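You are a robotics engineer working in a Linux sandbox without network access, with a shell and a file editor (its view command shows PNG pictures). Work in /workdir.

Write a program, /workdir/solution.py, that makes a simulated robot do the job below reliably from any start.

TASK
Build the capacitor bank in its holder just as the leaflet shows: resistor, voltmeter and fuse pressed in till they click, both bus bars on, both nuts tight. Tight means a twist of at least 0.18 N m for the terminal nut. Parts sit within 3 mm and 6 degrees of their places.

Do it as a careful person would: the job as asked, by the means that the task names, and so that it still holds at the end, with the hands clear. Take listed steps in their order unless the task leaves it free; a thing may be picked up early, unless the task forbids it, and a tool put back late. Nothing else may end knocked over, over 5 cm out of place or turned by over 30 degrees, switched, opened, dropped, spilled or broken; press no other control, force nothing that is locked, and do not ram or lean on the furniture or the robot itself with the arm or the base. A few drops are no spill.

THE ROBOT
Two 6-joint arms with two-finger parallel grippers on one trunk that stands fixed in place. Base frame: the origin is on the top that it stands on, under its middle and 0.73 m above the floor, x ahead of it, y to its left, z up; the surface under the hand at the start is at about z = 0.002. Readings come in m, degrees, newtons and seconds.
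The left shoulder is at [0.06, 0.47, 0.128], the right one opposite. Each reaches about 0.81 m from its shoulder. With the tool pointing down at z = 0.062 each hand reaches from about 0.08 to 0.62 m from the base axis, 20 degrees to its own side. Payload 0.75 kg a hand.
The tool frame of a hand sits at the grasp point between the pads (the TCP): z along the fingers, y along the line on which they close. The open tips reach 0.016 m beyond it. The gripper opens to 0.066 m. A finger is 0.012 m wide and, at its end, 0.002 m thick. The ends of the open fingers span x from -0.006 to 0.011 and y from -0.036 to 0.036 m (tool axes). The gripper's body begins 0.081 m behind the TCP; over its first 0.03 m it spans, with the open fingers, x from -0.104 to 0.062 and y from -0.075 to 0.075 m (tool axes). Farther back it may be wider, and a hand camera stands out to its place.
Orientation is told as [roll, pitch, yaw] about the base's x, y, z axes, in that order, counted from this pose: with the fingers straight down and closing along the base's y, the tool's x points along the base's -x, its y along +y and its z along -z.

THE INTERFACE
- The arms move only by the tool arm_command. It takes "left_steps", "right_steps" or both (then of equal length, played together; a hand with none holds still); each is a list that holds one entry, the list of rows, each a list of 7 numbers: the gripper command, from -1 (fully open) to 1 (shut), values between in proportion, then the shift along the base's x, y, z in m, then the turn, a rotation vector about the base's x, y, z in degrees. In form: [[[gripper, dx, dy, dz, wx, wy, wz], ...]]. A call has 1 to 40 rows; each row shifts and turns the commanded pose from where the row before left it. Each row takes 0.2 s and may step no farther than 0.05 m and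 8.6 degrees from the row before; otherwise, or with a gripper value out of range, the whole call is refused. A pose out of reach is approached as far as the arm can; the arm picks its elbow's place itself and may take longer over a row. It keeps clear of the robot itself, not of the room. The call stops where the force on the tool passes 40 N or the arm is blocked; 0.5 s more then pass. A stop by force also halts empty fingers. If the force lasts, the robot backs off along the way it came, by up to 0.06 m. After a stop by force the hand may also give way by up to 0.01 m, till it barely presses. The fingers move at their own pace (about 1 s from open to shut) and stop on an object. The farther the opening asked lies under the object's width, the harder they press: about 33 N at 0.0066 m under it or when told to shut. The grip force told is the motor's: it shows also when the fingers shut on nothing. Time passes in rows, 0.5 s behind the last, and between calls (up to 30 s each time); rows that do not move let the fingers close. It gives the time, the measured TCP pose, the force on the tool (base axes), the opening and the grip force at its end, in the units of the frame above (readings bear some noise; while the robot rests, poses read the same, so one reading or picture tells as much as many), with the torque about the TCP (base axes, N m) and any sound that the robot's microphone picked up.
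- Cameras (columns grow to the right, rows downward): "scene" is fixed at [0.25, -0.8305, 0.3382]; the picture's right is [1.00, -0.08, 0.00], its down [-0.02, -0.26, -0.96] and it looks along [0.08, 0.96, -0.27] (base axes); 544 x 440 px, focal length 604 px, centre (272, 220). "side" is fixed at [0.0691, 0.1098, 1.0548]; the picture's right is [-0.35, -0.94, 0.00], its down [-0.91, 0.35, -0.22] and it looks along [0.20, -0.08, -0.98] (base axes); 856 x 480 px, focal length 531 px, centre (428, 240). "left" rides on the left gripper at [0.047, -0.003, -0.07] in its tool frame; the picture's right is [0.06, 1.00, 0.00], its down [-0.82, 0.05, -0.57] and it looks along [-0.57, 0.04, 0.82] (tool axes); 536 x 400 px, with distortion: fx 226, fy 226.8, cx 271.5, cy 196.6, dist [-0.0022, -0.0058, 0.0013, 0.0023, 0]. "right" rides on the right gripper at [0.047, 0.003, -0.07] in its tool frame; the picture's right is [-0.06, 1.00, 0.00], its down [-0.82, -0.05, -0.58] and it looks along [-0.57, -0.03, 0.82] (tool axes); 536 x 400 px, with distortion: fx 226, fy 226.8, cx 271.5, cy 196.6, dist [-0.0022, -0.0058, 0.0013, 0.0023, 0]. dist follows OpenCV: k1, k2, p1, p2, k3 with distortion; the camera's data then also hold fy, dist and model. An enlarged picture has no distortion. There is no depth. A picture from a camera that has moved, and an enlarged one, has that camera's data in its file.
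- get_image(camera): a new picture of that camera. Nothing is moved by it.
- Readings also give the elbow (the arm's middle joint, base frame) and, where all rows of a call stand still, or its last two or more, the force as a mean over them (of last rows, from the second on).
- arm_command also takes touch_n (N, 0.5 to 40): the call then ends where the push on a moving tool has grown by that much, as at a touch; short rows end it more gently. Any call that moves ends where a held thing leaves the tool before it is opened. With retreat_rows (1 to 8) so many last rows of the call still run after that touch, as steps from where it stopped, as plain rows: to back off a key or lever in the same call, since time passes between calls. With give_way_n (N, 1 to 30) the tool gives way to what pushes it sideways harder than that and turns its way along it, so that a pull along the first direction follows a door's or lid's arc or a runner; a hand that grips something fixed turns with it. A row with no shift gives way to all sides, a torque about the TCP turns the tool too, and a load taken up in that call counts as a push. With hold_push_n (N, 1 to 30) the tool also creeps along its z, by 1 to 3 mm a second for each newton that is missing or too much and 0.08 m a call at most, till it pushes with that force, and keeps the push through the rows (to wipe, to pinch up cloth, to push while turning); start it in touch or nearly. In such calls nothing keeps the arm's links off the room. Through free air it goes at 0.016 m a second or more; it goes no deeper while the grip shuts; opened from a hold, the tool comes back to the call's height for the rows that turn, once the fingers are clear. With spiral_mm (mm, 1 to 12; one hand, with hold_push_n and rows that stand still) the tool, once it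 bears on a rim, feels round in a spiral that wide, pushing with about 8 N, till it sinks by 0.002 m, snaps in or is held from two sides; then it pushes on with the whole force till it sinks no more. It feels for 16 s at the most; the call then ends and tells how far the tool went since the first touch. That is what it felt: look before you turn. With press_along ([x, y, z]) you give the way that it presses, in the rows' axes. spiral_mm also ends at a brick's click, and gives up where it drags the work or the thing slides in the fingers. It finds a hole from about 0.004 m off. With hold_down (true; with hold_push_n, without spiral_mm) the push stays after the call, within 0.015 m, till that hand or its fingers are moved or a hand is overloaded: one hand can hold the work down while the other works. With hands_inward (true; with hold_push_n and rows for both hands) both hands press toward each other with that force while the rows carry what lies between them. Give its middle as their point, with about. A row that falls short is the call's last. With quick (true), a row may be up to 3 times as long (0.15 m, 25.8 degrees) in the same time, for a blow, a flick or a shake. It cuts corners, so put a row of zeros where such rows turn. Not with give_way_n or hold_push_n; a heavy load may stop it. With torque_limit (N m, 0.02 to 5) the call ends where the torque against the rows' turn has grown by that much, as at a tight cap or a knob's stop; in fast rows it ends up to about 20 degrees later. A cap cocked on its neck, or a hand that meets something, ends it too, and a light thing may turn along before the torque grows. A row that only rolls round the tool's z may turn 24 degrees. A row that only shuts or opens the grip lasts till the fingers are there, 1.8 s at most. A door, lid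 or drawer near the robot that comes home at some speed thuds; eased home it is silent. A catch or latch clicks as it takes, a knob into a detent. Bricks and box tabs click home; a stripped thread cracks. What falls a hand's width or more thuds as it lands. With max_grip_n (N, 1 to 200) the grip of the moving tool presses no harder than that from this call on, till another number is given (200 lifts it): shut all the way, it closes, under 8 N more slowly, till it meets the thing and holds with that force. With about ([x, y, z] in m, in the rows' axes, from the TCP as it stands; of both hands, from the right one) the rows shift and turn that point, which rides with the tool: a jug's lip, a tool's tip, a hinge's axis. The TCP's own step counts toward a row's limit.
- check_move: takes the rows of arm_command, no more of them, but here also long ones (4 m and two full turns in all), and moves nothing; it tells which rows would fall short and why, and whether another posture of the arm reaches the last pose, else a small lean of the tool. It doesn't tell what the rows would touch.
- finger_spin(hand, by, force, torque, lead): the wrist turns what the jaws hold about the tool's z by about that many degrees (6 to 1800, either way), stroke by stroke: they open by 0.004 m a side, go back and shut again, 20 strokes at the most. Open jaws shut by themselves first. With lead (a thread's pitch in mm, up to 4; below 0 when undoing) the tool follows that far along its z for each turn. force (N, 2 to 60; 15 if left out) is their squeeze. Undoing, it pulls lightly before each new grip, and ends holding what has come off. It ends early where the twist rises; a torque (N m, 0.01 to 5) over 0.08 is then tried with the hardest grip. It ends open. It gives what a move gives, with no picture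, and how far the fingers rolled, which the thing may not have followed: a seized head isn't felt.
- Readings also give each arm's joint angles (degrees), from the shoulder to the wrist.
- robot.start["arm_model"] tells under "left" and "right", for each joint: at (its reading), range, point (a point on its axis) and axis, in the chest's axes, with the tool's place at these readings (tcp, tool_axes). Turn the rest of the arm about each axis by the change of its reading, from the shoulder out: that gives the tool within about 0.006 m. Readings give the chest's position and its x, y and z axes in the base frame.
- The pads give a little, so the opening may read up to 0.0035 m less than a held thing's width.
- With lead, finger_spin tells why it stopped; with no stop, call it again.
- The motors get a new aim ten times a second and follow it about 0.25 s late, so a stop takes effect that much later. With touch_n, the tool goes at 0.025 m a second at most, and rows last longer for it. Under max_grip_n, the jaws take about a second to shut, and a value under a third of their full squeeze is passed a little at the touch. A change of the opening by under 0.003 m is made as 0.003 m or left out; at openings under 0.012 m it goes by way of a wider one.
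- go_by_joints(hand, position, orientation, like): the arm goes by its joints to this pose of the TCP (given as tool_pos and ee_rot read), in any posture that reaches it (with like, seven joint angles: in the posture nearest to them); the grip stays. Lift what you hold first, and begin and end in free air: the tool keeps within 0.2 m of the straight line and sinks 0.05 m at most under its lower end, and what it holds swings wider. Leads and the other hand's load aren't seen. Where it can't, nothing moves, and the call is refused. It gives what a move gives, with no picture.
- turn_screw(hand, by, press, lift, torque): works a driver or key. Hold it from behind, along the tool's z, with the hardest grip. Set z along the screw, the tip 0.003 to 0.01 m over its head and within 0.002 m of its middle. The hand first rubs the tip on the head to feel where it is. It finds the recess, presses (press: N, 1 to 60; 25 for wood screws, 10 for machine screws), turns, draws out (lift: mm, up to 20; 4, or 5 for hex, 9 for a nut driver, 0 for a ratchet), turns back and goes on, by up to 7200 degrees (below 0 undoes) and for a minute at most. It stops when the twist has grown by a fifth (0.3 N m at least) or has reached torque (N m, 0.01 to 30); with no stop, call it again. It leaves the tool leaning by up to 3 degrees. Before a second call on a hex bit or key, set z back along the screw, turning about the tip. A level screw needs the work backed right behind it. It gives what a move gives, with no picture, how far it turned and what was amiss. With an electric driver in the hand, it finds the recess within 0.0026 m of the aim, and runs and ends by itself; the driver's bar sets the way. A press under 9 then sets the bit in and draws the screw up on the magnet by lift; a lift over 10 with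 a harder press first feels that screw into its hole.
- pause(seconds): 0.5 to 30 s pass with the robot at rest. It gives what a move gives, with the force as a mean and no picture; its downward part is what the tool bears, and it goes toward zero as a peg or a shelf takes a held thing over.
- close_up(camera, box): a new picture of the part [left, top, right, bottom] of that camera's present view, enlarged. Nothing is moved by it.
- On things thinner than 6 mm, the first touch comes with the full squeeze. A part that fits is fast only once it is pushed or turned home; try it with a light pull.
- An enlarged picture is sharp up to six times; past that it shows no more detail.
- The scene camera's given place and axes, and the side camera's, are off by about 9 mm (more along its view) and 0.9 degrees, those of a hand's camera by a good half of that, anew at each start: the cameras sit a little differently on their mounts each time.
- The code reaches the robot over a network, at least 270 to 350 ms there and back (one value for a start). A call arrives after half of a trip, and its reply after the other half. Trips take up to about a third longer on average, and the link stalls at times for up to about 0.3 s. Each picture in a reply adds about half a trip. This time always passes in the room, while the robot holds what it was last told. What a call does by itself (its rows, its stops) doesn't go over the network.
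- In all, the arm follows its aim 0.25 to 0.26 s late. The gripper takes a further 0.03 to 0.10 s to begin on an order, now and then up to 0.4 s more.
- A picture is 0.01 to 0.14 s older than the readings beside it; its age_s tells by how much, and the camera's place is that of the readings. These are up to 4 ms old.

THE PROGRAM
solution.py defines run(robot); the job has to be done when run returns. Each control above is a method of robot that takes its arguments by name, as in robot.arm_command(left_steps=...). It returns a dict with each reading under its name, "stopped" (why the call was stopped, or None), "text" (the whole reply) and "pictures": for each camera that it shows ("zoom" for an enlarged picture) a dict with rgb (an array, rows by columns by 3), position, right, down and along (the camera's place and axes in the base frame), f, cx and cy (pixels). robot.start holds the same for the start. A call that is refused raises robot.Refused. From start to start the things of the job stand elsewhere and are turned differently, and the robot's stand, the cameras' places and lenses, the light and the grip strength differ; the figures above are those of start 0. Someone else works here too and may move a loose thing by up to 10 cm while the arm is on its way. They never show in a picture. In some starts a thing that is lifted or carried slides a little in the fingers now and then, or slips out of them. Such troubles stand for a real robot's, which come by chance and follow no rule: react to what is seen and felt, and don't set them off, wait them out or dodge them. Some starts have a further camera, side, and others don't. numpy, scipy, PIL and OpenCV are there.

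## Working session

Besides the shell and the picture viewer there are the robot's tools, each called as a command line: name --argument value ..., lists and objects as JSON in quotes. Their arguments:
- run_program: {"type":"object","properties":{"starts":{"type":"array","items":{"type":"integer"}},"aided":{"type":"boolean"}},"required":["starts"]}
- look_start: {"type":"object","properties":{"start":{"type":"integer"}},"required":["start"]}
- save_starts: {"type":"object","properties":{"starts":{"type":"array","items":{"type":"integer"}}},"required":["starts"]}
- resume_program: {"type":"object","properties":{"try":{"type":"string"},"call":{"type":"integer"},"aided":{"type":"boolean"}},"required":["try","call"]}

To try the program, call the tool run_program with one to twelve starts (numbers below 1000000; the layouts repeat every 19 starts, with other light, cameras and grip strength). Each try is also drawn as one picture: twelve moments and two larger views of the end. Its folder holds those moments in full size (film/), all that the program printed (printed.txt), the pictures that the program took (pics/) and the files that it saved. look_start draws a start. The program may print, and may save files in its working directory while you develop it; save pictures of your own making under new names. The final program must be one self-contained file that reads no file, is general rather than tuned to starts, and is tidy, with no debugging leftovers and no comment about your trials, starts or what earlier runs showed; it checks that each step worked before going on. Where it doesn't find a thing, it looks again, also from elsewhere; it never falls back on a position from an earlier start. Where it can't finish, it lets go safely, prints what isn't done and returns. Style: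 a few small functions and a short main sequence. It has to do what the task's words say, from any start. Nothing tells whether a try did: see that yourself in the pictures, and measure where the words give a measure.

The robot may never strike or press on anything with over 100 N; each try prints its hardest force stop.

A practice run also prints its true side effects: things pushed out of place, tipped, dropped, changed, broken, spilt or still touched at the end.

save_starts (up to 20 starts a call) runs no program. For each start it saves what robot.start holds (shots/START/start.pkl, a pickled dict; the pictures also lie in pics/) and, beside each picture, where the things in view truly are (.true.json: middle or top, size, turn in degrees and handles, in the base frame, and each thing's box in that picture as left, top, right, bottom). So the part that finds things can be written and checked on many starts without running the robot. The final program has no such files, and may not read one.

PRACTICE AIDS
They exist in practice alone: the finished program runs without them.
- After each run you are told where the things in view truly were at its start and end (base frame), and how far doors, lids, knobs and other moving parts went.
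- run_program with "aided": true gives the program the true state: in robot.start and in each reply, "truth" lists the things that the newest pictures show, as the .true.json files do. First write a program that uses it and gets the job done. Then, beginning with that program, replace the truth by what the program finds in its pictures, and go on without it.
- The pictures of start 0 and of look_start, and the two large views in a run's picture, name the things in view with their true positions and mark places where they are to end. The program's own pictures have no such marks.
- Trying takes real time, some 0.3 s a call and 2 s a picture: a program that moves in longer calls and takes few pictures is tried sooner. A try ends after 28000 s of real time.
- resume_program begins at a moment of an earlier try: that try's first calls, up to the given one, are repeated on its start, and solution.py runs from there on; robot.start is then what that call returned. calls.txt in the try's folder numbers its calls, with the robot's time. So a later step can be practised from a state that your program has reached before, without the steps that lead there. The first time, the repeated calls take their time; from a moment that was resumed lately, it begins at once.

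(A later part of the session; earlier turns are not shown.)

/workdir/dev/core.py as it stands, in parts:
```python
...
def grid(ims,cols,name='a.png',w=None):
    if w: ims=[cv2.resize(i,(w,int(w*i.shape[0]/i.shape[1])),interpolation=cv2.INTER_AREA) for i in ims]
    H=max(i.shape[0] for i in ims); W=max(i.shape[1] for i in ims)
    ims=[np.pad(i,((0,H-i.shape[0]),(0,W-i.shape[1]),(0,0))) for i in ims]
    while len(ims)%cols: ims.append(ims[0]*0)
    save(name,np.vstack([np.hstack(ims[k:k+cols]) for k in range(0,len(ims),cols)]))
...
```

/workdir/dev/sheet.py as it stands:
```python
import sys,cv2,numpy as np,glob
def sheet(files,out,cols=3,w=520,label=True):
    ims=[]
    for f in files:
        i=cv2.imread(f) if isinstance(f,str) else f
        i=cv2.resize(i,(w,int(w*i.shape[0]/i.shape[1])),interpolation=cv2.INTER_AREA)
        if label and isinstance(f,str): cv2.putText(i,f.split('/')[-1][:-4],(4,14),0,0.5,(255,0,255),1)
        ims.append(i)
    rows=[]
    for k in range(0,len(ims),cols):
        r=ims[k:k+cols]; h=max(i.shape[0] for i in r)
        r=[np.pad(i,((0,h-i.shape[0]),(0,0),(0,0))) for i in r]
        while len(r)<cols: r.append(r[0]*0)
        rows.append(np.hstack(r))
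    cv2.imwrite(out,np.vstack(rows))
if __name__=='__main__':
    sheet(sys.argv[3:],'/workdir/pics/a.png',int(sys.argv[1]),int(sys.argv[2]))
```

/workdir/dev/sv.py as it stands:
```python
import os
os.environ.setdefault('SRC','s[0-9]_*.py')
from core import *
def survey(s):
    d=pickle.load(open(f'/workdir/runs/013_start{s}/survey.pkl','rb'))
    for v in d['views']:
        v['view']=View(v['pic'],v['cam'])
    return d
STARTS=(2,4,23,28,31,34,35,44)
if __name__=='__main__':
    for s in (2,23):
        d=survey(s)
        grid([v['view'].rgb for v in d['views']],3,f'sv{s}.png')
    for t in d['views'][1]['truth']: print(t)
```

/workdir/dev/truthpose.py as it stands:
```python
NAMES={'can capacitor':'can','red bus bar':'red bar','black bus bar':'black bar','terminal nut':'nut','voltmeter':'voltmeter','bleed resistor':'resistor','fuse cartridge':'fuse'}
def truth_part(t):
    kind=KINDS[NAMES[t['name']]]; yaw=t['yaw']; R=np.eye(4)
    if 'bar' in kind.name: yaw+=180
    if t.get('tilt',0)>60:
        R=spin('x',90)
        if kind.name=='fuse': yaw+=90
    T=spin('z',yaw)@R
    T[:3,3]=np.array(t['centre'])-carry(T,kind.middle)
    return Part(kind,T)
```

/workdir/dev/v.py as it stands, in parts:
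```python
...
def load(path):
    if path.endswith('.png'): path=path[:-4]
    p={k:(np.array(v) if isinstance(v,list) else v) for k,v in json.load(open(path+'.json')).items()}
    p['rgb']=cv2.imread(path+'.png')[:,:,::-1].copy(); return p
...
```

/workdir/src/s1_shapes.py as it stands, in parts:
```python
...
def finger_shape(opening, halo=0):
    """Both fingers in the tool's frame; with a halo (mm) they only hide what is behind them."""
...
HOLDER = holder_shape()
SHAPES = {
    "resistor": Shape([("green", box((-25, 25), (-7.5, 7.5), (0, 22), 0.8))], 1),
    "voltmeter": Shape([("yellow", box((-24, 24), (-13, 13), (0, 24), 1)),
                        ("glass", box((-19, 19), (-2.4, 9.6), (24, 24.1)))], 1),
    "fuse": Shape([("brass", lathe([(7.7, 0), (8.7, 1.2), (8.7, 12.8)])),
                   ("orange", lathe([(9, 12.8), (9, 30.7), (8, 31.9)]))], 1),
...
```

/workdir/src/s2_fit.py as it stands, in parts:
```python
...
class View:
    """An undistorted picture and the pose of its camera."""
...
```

```bash
cd /workdir/runs && grep -v "CHECKP" 017_start0/log.txt | cut -c1-200 | tail -32; echo; grep -v "CHECKP" 017_start2/log.txt | cut -c1-200 | sed -n '22,60p'; cd ..; python3 dev/sheet.py 6 310 $(ls runs/017_start0/fits/*.jpg | tail -6) $(ls runs/017_start2/fits/*.jpg | sed -n 7,18p)
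```

```text
[ 42  100.3] MOVE resistor cost 10.7 left lean 30>30 width 22 from [477. -33.  10.] to [230.   87.    7.5] place None
[ 44  108.6]   fit look_at resistor share 0.97 moved [-3.7 -0.1 -4.7 -0.1 -0.5  3.1] at [471.  -48.    9.9]
[ 46  111.0]   fit look_at resistor share 0.96 moved [-0.4 -0.4  0.1 -0.1  0.  -0.8] at [471.3 -48.2   9.5]
[ 49  116.5]     trim miss [-1.2  0.5 -2.7] max 1.4 rot [ 1.   0.9 -0. ] z 6.0 lag [ 3.7 -3.7 20.9] F [-9.1 11.4  0.3] short -2.3
[ 50  117.8]     trim miss [-0.4  1.  -1.2] max 1.2 rot [ 1.2  0.6 -0.1] z 5.9 lag [ 3.9 -4.7 21.9] F [-5.7  7.4  1.3] short -1.0
[ 51  119.5]     opening 0 -> 20.8 force 32.9 tool moved [-1.3  0.1  0.8 -0.1 -0.6 -0.6]
[ 53  121.5]   fit in_hand resistor share 0.87 moved [-0.4 -0.   0.8  0.2  0.3 -0.6] at [471.  -46.3  24.4]
[ 53  121.5] held [-0.4 -1.4 -0.1 -0.6  0.1  1.2]
[ 55  128.4]   fit in_hand resistor share 0.83 moved [ 0.  -0.  -0.   0.2 -0.  -0. ] at [234.9  88.2 112.5]
[ 58  135.1]     trim miss [ 0.3 -2.7  4.1] max 2.8 rot [-0.2 -0.4  0. ] z 8.9 lag [ 2.6 -1.   7.1] F [ 2.9 -3.5  1.2] short 3.1
[ 59  136.6]     trim miss [-0.7  0.6  0.2] max 1.1 rot [-0.2 -0.6 -0.3] z 2.4 lag [ 3.4 -2.   7.9] F [ 4.1 -7.   0.8] short -0.8
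[ 60  138.2]     trim miss [-0.3 -0.   2.3] max 0.5 rot [-0.1 -0.8  0.3] z 2.0 lag [ 3.5 -1.9  6. ] F [ 4.5 -5.2  4. ] short 1.9
[ 61  139.7]     trim miss [ 0.  -0.5  4.7] max 0.9 rot [-0.8 -1.4  0.5] z 1.4 lag [ 3.5 -1.4  2.3] F [ 4.7 -5.9  8.3] short 3.8
[ 63  142.8]     opening 32 -> 31.8 force 0.0 tool moved [-0.2 -0.2  0.   0.1 -0.   0.1]
[ 65  144.9]   fit look_at resistor share 0.97 moved [-0.6 -0.7  0.   0.8 -0.1  0.6] at [229.3  86.2   9. ]
[ 65  144.9] RESULT [-0.7  1.5  0.8 -0.2  0.4  2. ] (array([229.,  78.,  10.]), [(1.0, 90)])
[ 65  144.9] MOVE resistor cost 7.3 right lean -40>50 width 50 from [229.4  75.2   9.1] to [230. 140.   0.] place None
[ 68  160.2]   fit look_at resistor share 0.97 moved [ 1.  -0.8 -0.2  2.4 -0.4 -1.4] at [230.3  86.4   8.3]
[ 70  162.6]   fit look_at resistor share 0.93 moved [-0.1  0.5 -0.2  0.9  0.2 -0.4] at [230.2  86.6   8.7]
[ 73  167.9]     trim miss [-1.4  1.2  0.1] max 2.0 rot [-3.7  1.2  0.8] z 6.5 lag [ 3.3  5.1 15.9] F [-0.9 -3.2  1.9] short 1.0
[ 74  169.6]     trim miss [1.  2.7 2.5] max 3.1 rot [-3.   0.5  0.3] z 7.4 lag [ 2.2  2.7 12.9] F [1.6 3.1 2.5] short 2.9
[ 75  171.5]     opening 0 -> 48.8 force 32.7 tool moved [-1.4  0.9  0.5 -0.3 -0.2  0.3]
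[ 77  173.4]   fit in_hand resistor share 0.81 moved [ 2.1 -0.2 -0.1 -0.7  0.  -0.5] at [232.2  85.5  23.2]
[ 77  173.4] held [-0.   0.5 -1.8 -2.5 -0.1 -0. ]
[ 79  182.4]   fit in_hand resistor share 0.81 moved [ 0.7  0.1  0.1 -2.2  0.2 -1.6] at [228.9 139.6 109.4]
[ 82  189.1]     trim miss [1.1 2.9 7.5] max 3.5 rot [ 0.1 -0.4  0.8] z 12.3 lag [ 0.7  0.7 10.6] F [0.1 0.  1.6] short 6.1
[ 84  191.7]     opening 60 -> 59.8 force 0.1 tool moved [-2.4 -0.6 -1.1 -0.1 -0.2 -0.3]
[ 86  193.8]   fit look_at resistor share 0.30 moved [ 2.3  2.1 -4.5 -1.  -0.   1.1] at [231.4 141.4  11.8]

[ 75  165.1]     trim miss [-0.3  1.3  1.1] max 1.5 rot [-1.1  0.3  0.9] z 4.3 lag [2.4 1.8 8.6] F [2.5 3.3 1.7] short 0.8
[ 76  166.8]     opening 0 -> 48.9 force 32.6 tool moved [-1.2  0.3  0.2 -0.3 -0.1  0.3]
[ 78  168.7]   fit in_hand resistor share 0.97 moved [ 0.9 -0.3 -0.  -1.7  0.4  0.1] at [184.4   4.8  24.7]
[ 78  168.7] held [-0.1  0.2 -0.5  0.9  0.1 -1. ]
[ 80  177.1]   fit in_hand resistor share 0.97 moved [-0.1 -0.3  0.1 -1.2 -0.1  0.2] at [170.7  60.  107.8]
[ 83  183.3]     trim miss [-0.2  0.8  3.5] max 1.6 rot [-1.  -0.3  1.2] z 8.1 lag [1.9 2.5 9.8] F [-2.5 -5.6  0.2] short 2.7
[ 84  184.8]     trim miss [0.7 0.1 0.4] max 1.1 rot [-0.9 -0.7  0.6] z 2.6 lag [ 1.3  2.6 10.3] F [ 5.   7.8 -1.4] short -0.4
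[ 85  186.0]     trim miss [0.6 1.4 1.6] max 1.6 rot [-0.4 -0.6  0.3] z 1.5 lag [0.8 1.3 9. ] F [ 5.3  6.5 -0.4] short 1.2
[ 86  187.3]     trim miss [-0.1  0.1  1.7] max 0.3 rot [-0.4 -0.4 -0.1] z -1.0 lag [1.  1.4 7.9] F [6.2 8.9 2.7] short 1.1
[ 87  188.8]     trim miss [0.3 1.5 4.4] max 1.9 rot [-0.1 -0.2 -1. ] z -0.6 lag [ 0.7 -0.1  4.1] F [6.3 7.  4.3] short 3.8
[ 89  191.3]     opening 60 -> 59.7 force 0.1 tool moved [-0.3 -0.3 -0.2  0.   0.   0. ]
[ 91  193.4]   fit look_at resistor share 0.89 moved [-0.2  0.4 -3.1  5.1 -0.  -1.1] at [171.   62.5  -1.2]
[ 91  193.4] RESULT [-2.6 -0.4 -1.2  5.4  0.  -1.8] (array([171.,  64.,  11.]), [(-121.0, 0)])
[ 91  193.4] MOVE resistor cost 1.9 left lean -5>0 width 15 from [170.1  63.    9.8] to [315.2  93.7  10. ] place 0
[ 94  208.4]   fit look_at resistor share 0.50 moved [-1.8  1.9 -0.1 -0.6  0.2  1.9] at [173.6  63.   -1.1]
[ 96  210.7]   fit look_at resistor share 0.00 moved [0. 0. 0. 0. 0. 0.] at [173.6  63.   -1.1]
[ 96  210.7] TROUBLE the part is not where it was
[ 96  210.7] MOVE resistor cost 1.9 left lean -5>0 width 15 from [172.7  63.4   9.9] to [315.2  93.7  10. ] place 0
[ 98  216.1]   fit look_at resistor share 0.00 moved [0. 0. 0. 0. 0. 0.] at [173.6  63.   -1.1]
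[ 98  216.1] TROUBLE the part is not where it was
[ 98  216.1] MOVE resistor cost 1.9 left lean -5>0 width 15 from [172.7  63.4   9.9] to [315.2  93.7  10. ] place 0
[100  221.3]   fit look_at resistor share 0.00 moved [0. 0. 0. 0. 0. 0.] at [173.6  63.   -1.1]
[100  221.3] TROUBLE the part is not where it was
[100  221.3] MOVE resistor cost 1.9 left lean -5>0 width 15 from [172.7  63.4   9.9] to [315.2  93.7  10. ] place 0
[102  226.6]   fit look_at resistor share 0.00 moved [0. 0. 0. 0. 0. 0.] at [173.6  63.   -1.1]
[102  226.6] TROUBLE the part is not where it was
[102  226.6] MOVE resistor cost 1.9 left lean -5>0 width 15 from [172.7  63.4   9.9] to [315.2  93.7  10. ] place 0
[104  232.0]   fit look_at resistor share 0.00 moved [0. 0. 0. 0. 0. 0.] at [173.6  63.   -1.1]
[104  232.0] TROUBLE the part is not where it was
[104  232.0] MOVE resistor cost 1.9 left lean -5>0 width 15 from [172.7  63.4   9.9] to [315.2  93.7  10. ] place 0
[106  237.2]   fit look_at resistor share 0.00 moved [0. 0. 0. 0. 0. 0.] at [173.6  63.   -1.1]
[106  237.2] TROUBLE the part is not where it was
[106  237.2] MOVE resistor cost 1.9 left lean -5>0 width 15 from [172.7  63.4   9.9] to [315.2  93.7  10. ] place 0
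[108  242.2]   fit look_at resistor share 0.00 moved [0. 0. 0. 0. 0. 0.] at [173.6  63.   -1.1]
[108  242.2] TROUBLE the part is not where it was
[108  242.2] MOVE resistor cost 1.9 left lean -5>0 width 15 from [172.7  63.4   9.9] to [315.2  93.7  10. ] place 0
[110  247.4]   fit look_at resistor share 0.00 moved [0. 0. 0. 0. 0. 0.] at [173.6  63.   -1.1]
[110  247.4] TROUBLE the part is not where it was
[110  247.4] MOVE resistor cost 1.9 left lean -5>0 width 15 from [172.7  63.4   9.9] to [315.2  93.7  10. ] place 0
```

View /workdir/pics/a.png

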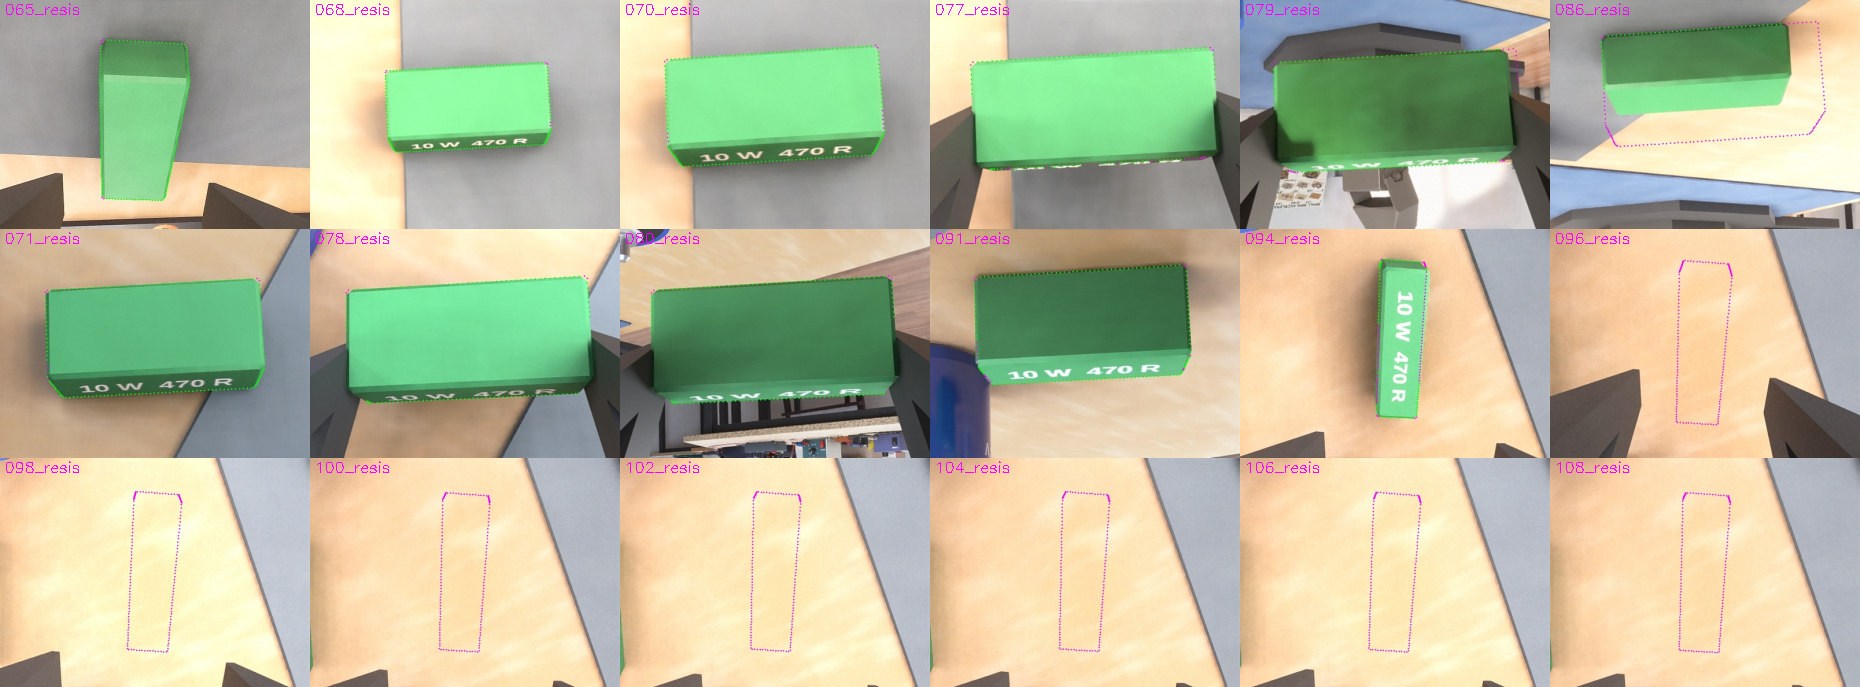

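```bash
cd /workdir/runs && grep -v "CHECKP" 017_start7/log.txt | cut -c1-200 | sed -n '12,84p'
```

```text
[ 57  139.2]   fit in_hand resistor share 0.91 moved [-0.  -0.6  0.  -0.6  0.1  1.4] at [183.2  61.4 115.9]
[ 60  147.1]     trim miss [  1.  -10.7  13.7] max 12.1 rot [ 1.1  3.3 -2.3] z 17.2 lag [ 0.   3.1 16.9] F [ 2.3 12.9  0.6] short -2.3
[ 61  149.7]     trim miss [ 0.8 -1.9  4.1] max 3.0 rot [ 4.3  3.2 -0.6] z 5.4 lag [-0.3  3.3 16.1] F [ 2.4 10.5 -0.7] short 1.2
[ 62  151.4]     trim miss [ 0.1 -0.6  1.6] max 1.5 rot [ 5.1  3.2 -0.2] z 0.4 lag [-0.1  3.6 15.7] F [ 2.7 10.4  0.9] short 0.5
[ 63  152.9]     trim miss [-0.1  1.   2.9] max 2.0 rot [ 5.7  3.5 -0.2] z -0.9 lag [ 0.1  2.4 13.5] F [ 3.4 12.6  3. ] short 2.1
[ 64  154.3]     trim miss [-0.   1.4  4.7] max 2.4 rot [6.2 3.2 0.2] z -1.7 lag [0.2 1.  9.7] F [ 2.1 11.6  7.4] short 3.8
[ 66  156.9]     opening 32 -> 32.2 force 0.1 tool moved [-0.2  0.  -0.1  0.  -0.1 -0. ]
[ 68  159.0]   fit look_at resistor share 0.86 moved [-0.7 -2.3 -0.4 -5.2 -0.  -0.9] at [163.8  71.1   6.5]
[ 68  159.0] RESULT [ 0.2 -1.  -1.7  1.8  0.2 -0.6] (array([178.,  63.,   8.]), [(31.0, 90)])
[ 68  159.0] MOVE resistor cost 7.3 right lean -42>50 width 50 from [169.3  61.6   6.2] to [170.   0.   0.] place None
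[ 70  166.7]   fit look_at resistor share 0.98 moved [-0.3  1.  -1.5  1.9  0.1  0.8] at [162.8  72.3   7.6]
[ 72  169.1]   fit look_at resistor share 0.89 moved [ 0.1  0.1 -0.3  1.5  0.3 -0.7] at [162.7  72.6   7.7]
[ 75  174.5]     trim miss [1.1 2.5 2.8] max 2.8 rot [-1.4 -0.3  0.8] z 7.5 lag [ 1.6  2.2 11.2] F [1.3 1.1 0.5] short 2.8
[ 76  176.0]     trim miss [0.  1.5 2. ] max 1.6 rot [-1.2 -0.1  0.7] z 5.1 lag [1.9 1.1 9.5] F [2.6 4.6 0.9] short 1.5
[ 77  177.7]     opening 0 -> 49.0 force 27.6 tool moved [ 0.1 -0.4  0.2 -0.2  0.4  0. ]
[ 79  179.6]   fit in_hand resistor share 0.97 moved [ 0.3 -0.8  0.3 -2.7 -0.  -0.2] at [162.4  70.7  26.9]
[ 79  179.6] held [-0.1  2.6 -1.9  2.   0.5 -0.2]
[ 81  187.8]   fit in_hand resistor share 0.90 moved [ 0.1  0.1  0.2 -0.2 -0.2  0.5] at [170.1  -0.2 106.7]
[ 84  194.1]     trim miss [1.8 3.2 5.4] max 3.8 rot [0.1 0.  0.9] z 10.4 lag [0.6 0.2 6.5] F [2.8 5.3 2.2] short 4.6
[ 85  195.6]     trim miss [0.3 0.5 0.5] max 0.7 rot [ 0.1 -0.1  0.4] z 2.9 lag [0.6 0.1 7.1] F [3.1 4.3 2.3] short -0.7
[ 86  196.8]     trim miss [0.8 0.1 0.2] max 1.0 rot [-0.1  0.  -0.5] z 0.1 lag [-0.2  0.1  7.4] F [5.4 6.2 2.9] short -0.3
[ 87  198.3]     trim miss [1.  0.4 2.8] max 1.6 rot [ 0.5  0.6 -1.1] z 0.1 lag [-1.  -0.3  5.1] F [6.7 4.9 4.9] short 2.3
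[ 88  200.0]     trim miss [1.2 1.2 5.5] max 2.3 rot [ 1.   0.2 -1.6] z 0.1 lag [-1.8 -1.7  0.4] F [6.9 4.9 8.1] short 4.5
[ 90  202.6]     opening 60 -> 60.0 force 0.0 tool moved [-0.2 -0.5 -0.1  0.   0.  -0.1]
[ 92  204.6]   fit look_at resistor share 0.92 moved [ 0.1  0.4 -1.3  5.2 -0.8 -1.5] at [171.5   1.3  -0.3]
[ 92  204.6] RESULT [-1.9  0.7 -0.3  4.5  0.1 -3. ] (array([182.,   2.,  11.]), [(-122.0, 0)])
[ 92  204.6] MOVE resistor cost 1.7 left lean -4>0 width 15 from [170.8   1.7  10.7] to [306.8 143.4  10. ] place 0
[ 95  220.5]   fit look_at resistor share 0.64 moved [-0.8  2.  -0.  -0.7 -0.3  1.3] at [173.6   0.8  -0.1]
[ 97  222.2]   fit look_at resistor share 0.76 moved [ 0.3  0.3  1.8 -0.3 -2.6 -0.4] at [173.6   0.5   1.7]
[100  228.5]     trim miss [ 0.3 -2.1  2.9] max 2.1 rot [0.2 0.4 0.1] z 14.7 lag [ 0.3 -2.3  9. ] F [ 0.9 -4.7  2.6] short 2.4
[101  229.7]     trim miss [-0.  -0.3  0.1] max 0.4 rot [0.1 0.3 0.1] z 10.4 lag [ 0.3 -2.3  9.5] F [ 1.8 -5.3  1.5] short -0.6
[102  231.6]     opening 0 -> 13.9 force 28.2 tool moved [0.7 0.1 0.5 0.  0.1 0.1]
[104  233.5]   fit in_hand resistor share 0.83 moved [ 0.6  0.4 -1.5  0.3  3.7  0.1] at [172.8   1.5  20.3]
[104  233.5] held [-1.1 -0.1  1.  -0.6 -3.7 -0.2]
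[106  237.6]   fit in_hand resistor share 0.75 moved [-0.2 -0.4  0.6 -1.1 -0.2  0. ] at [308.8 142.1 107.5]
[109  242.0]   fit in_hand resistor share 0.79 moved [-0.2  0.1  0.2  0.6  0.1  0. ] at [306.5 145.6  30.3]
[109  242.0] held [-0.7  0.1  0.2 -0.1 -3.5 -0.2]
[110  242.0]   fit insert holder share 0.90 moved [ 0.4  0.1 -0.6 -0.3 -0.2  0. ] at [364.   57.4   9.4]
[111  245.1]     trim miss [ 3.2 -2.7  5. ] max 4.4 rot [ 1.2 -0.1  0.4] z 28.6 lag [-0.3 -1.1  5.4] F [ 2.2 -2.3  2.1] short 4.1
[112  246.6]     trim miss [0.3 0.  0.4] max 0.3 rot [ 1.1  0.1 -0. ] z 21.5 lag [-0.1 -1.5  6.1] F [ 3.6 -4.   0.6] short -0.7
[113  247.9]     trim miss [-0.1 -0.1  0.8] max 0.2 rot [ 0.8 -0.1 -0.1] z 20.1 lag [ 0.  -1.4  5.6] F [ 2.8 -3.2  2. ] short 0.5
[114  249.2]     trim miss [ 0.2 -0.4  1.9] max 0.5 rot [ 0.7 -0.2 -0.1] z 19.7 lag [-0.1 -1.   4. ] F [ 2.9 -4.1  2.5] short 1.6
[115  250.7]     trim miss [ 0.2 -0.3 -0.3] max 0.4 rot [ 0.3 -0.3  0. ] z 16.2 lag [-0.3 -0.8  4.8] F [ 2.4 -2.6  4.3] short -0.8
[116  251.9]     trim miss [0.2 0.  0.7] max 0.2 rot [ 0.2 -0.4  0. ] z 15.2 lag [-0.4 -0.8  4.4] F [ 4.  -4.4  6. ] short 0.4
[117  253.4]     trim miss [-0.  -0.2  2.6] max 0.2 rot [-0.3 -0.7  0.2] z 14.3 lag [-0.4 -0.6  2.4] F [ 2.8 -2.6  9.7] short 2.0
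[118  254.9]     trim miss [ 0.1 -0.3  3.2] max 0.4 rot [-0.8 -1.2  0.2] z 12.2 lag [-0.5 -0.3  0.1] F [ 0.7 -0.2 13.2] short 2.3
[119  256.4]     trim miss [ 0.1 -0.6  2.8] max 0.6 rot [-1.7 -1.8  0.2] z 9.5 lag [-0.7  0.3 -1.7] F [ 0.5  0.6 15.7] short 1.9
[120  257.9]    * arm_command None heard: snap
[120  257.9]     trim miss [ 0.4 -1.1  3.9] max 1.2 rot [-2.3 -2.4 -0. ] z 8.1 lag [-1.2  1.4 -4.6] F [-0.9  1.2 19.1] short 2.9
[120  257.9] over goal [1.2 0.1]
[122  260.5]     opening 25 -> 25.0 force 0.0 tool moved [-0.2 -0.1 -0.2  0.  -0.1  0.1]
[124  262.5]   fit look_at resistor share 0.81 moved [-3.4 -0.4  2.9 -0.8  6.3  0.3] at [306.9 145.6  12.4]
[124  262.5] RESULT [-2.6 -0.1  3.1  1.5  4.1  0.4] (array([314., 145.,  21.]), [(-90.0, 2)]) goal [306.9 143.   20.3]
[124  262.5] MOVE voltmeter cost 2.4 right lean 10>10 width 26 from [ 323. -229.   14.] to [305.9  58.4  10. ] place 0
[127  273.2]   fit look_at voltmeter share 0.25 moved [-0.4 -0.3  0.1 -0.4 -0.6 -0.3] at [ 322.6 -228.7    2.1]
[127  273.2] TROUBLE the part is not where it was
[127  273.2] MOVE voltmeter cost 2.4 right lean 10>10 width 26 from [ 323. -229.   14.] to [305.9  58.4  10. ] place 0
[129  275.9]   fit look_at voltmeter share 0.25 moved [-0.2 -0.6 -0.1 -0.5 -0.6 -0.3] at [ 322.4 -228.9    1.9]
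[129  275.9] TROUBLE the part is not where it was
[129  275.9] MOVE voltmeter cost 2.4 right lean 10>10 width 26 from [ 323. -229.   14.] to [305.9  58.4  10. ] place 0
[131  278.8]   fit look_at voltmeter share 0.25 moved [-0.3  4.2 -0.2 -1.5  0.2 -0.2] at [ 326.9 -227.5    1.8]
[131  278.8] TROUBLE the part is not where it was
[131  278.8] MOVE voltmeter cost 2.4 right lean 10>10 width 26 from [ 323. -229.   14.] to [305.9  58.4  10. ] place 0
[133  281.5]   fit look_at voltmeter share 0.25 moved [-0.2  4.3 -0.4 -1.6  0.2 -0.1] at [ 327.1 -227.5    1.5]
[133  281.5] TROUBLE the part is not where it was
[133  281.5] MOVE voltmeter cost 2.4 right lean 10>10 width 26 from [ 323. -229.   14.] to [305.9  58.4  10. ] place 0
[135  284.2]   fit look_at voltmeter share 0.20 moved [-0.6  4.4 -0.  -1.4  0.1 -0.2] at [ 327.1 -227.2    1.9]
[135  284.2] TROUBLE the part is not where it was
[135  284.2] MOVE voltmeter cost 2.4 right lean 10>10 width 26 from [ 323. -229.   14.] to [305.9  58.4  10. ] place 0
[137  286.9]   fit look_at voltmeter share 0.20 moved [-0.5  4.4 -0.  -1.7  0.1 -0.2] at [ 327.1 -227.2    1.9]
[137  286.9] TROUBLE the part is not where it was
[137  286.9] MOVE voltmeter cost 2.4 right lean 10>10 width 26 from [ 323. -229.   14.] to [305.9  58.4  10. ] place 0
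[139  289.7]   fit look_at voltmeter share 0.25 moved [-0.6  4.5 -0.2 -1.7  0.2 -0.1] at [ 327.1 -227.1    1.8]
```

```bash
cd /workdir/dev && cat > x.py <<'EOF'
from sv import *
exec(open('truthpose.py').read())
rows={}
for s in STARTS:
    d=survey(s)
    for v in d['views']:
        for t,z in v['zooms']:
            if t['name'] in NAMES: rows.setdefault(NAMES[t['name']],{}).setdefault(s,[]).append(z['pic']['rgb'])
ims=[]
for k in ('black bar','red bar','nut','fuse','voltmeter','can','resistor'):
    for s in STARTS:
        L=rows[k].get(s,[np.zeros((400,536,3),np.uint8)]); ims.append(L[0])
    if k in('black bar','nut'):
        for s in STARTS:
            L=rows[k].get(s,[np.zeros((400,536,3),np.uint8)]); ims.append(L[-1])
grid(ims,8,w=240)
EOF
python3 x.py
```

```text
(no output)
```

View /workdir/pics/a.png

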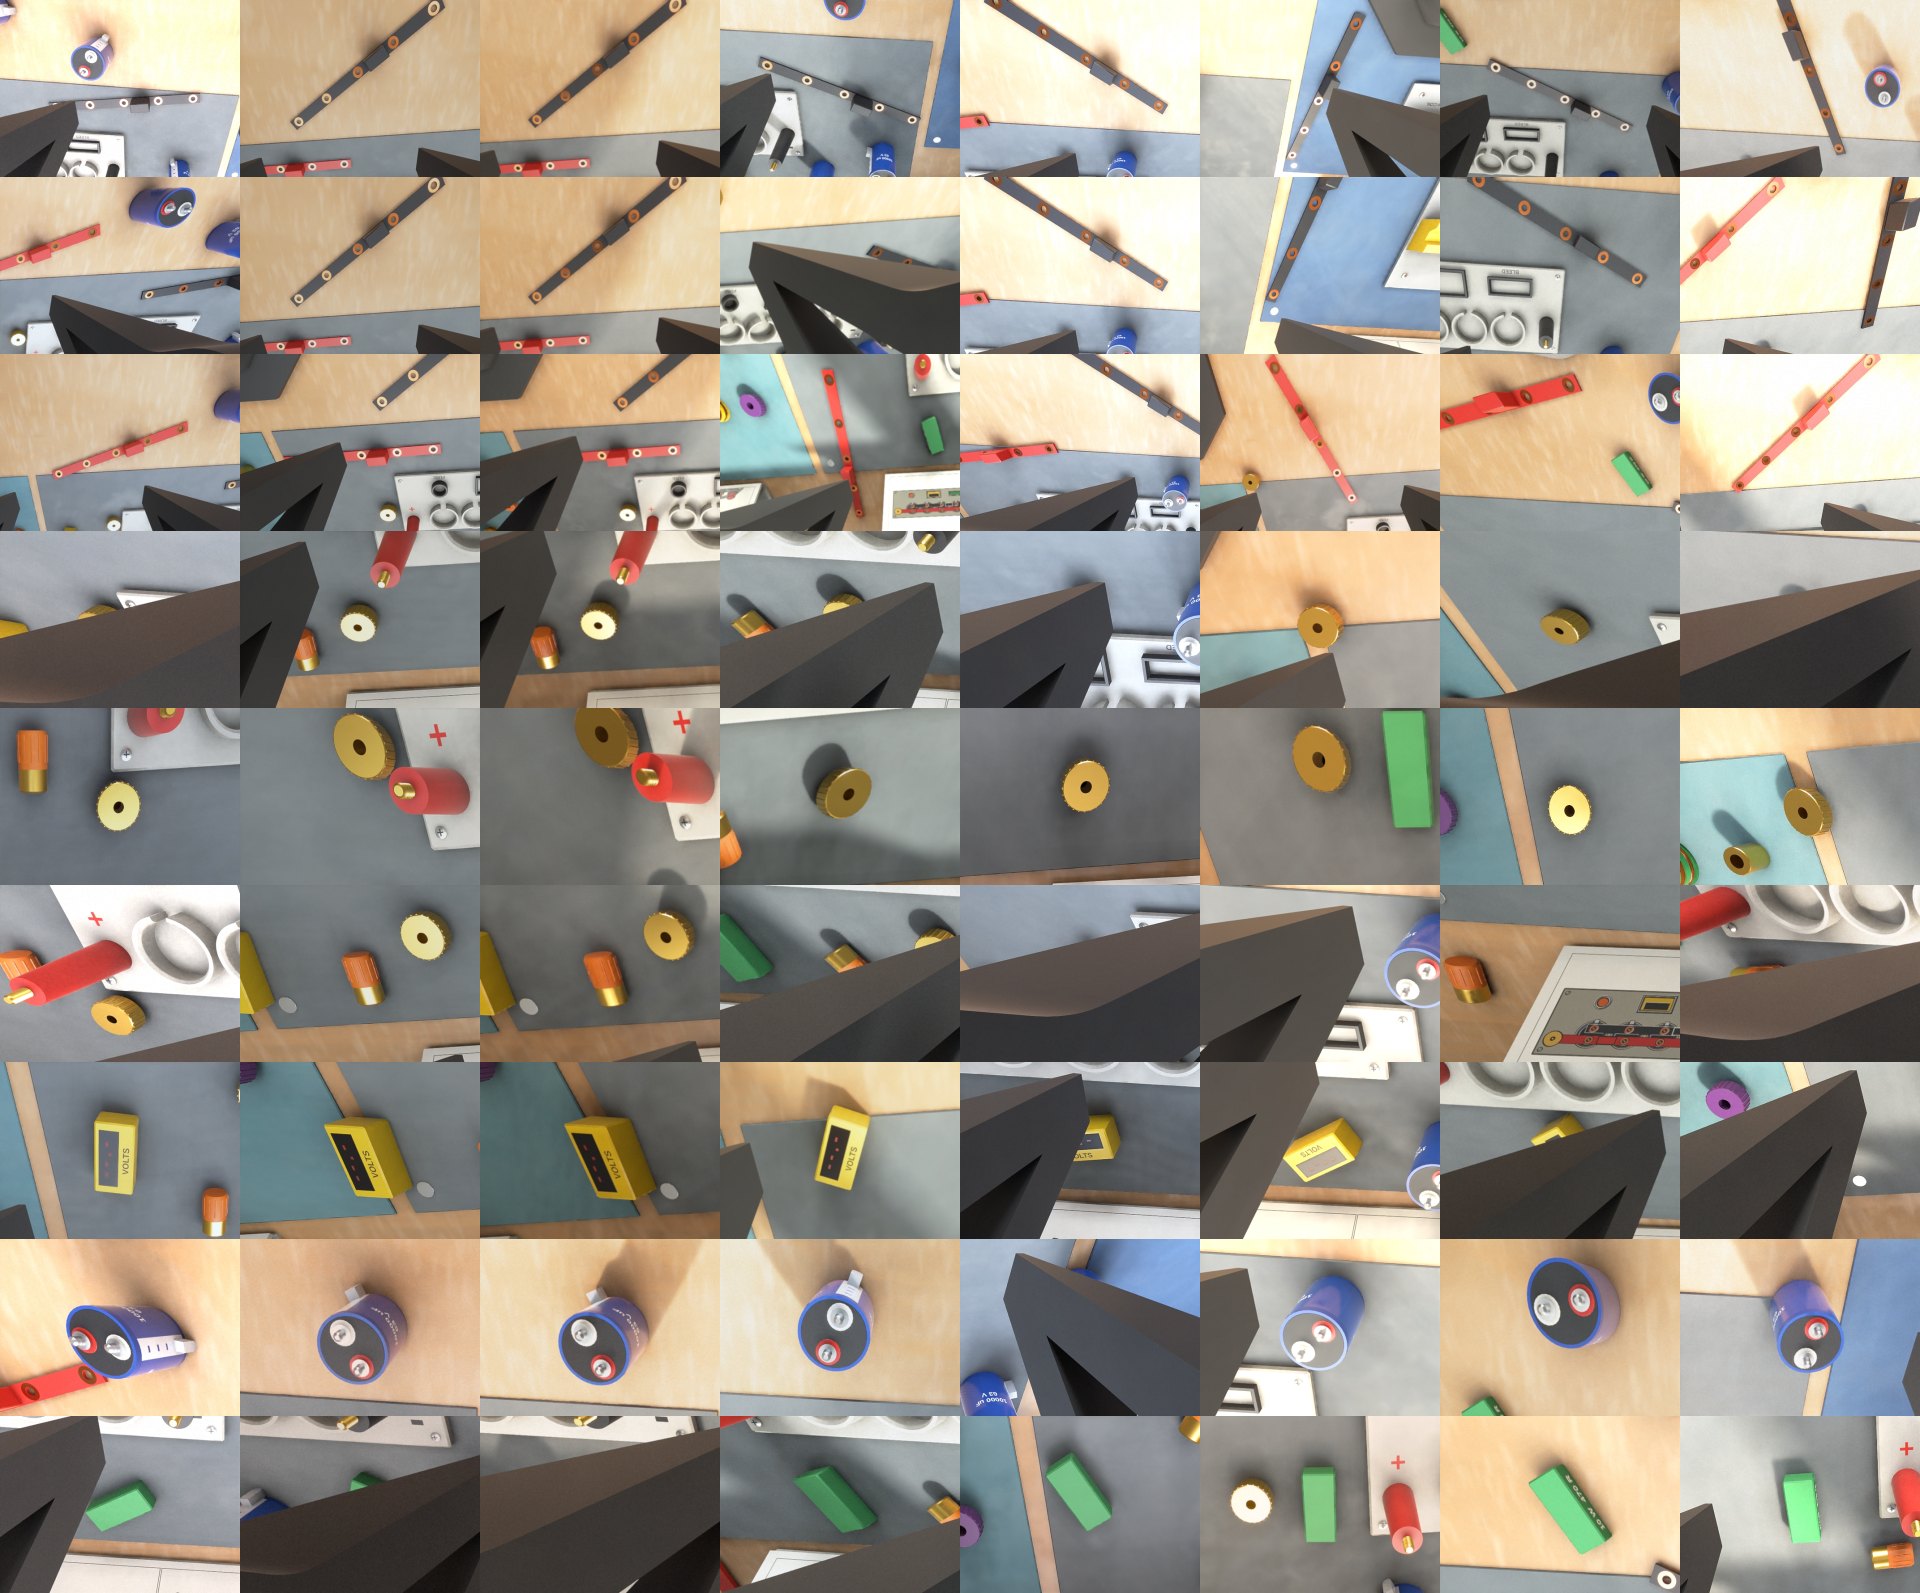

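```bash
cd /workdir/dev && cat > fits.py <<'EOF'
import os
os.environ.setdefault('SRC','s[0-9]_*.py')
from core import *
def loadfit(f):
    d=pickle.load(open(f,'rb')); rgb=cv2.imdecode(d['png'],1)
    d['view']=View(dict(rgb=rgb,f=d['f'],cx=d['c'][0],cy=d['c'][1]),d['cam']); d['file']=f
    d['others']=[((HOLDER if k=='holder' else SHAPES[k]) if isinstance(k,str) else finger_shape(k,1.5),P) for k,P in d['others']]
    return d
EOF
cat > x.py <<'EOF'
from fits import *
fs=['015_start0/fits/046_voltm','015_start0/fits/057_voltm','015_start2/fits/046_voltm','017_start7/fits/097_resis','017_start7/fits/109_resis','017_start7/fits/124_resis']
ims=[]
for f in fs:
    d=loadfit('/workdir/runs/'+f+'.pkl'); ims.append(cv2.resize(d['view'].rgb,None,fx=1.2,fy=1.2,interpolation=cv2.INTER_CUBIC))
grid(ims,3)
EOF
python3 x.py
```

```text
(no output)
```

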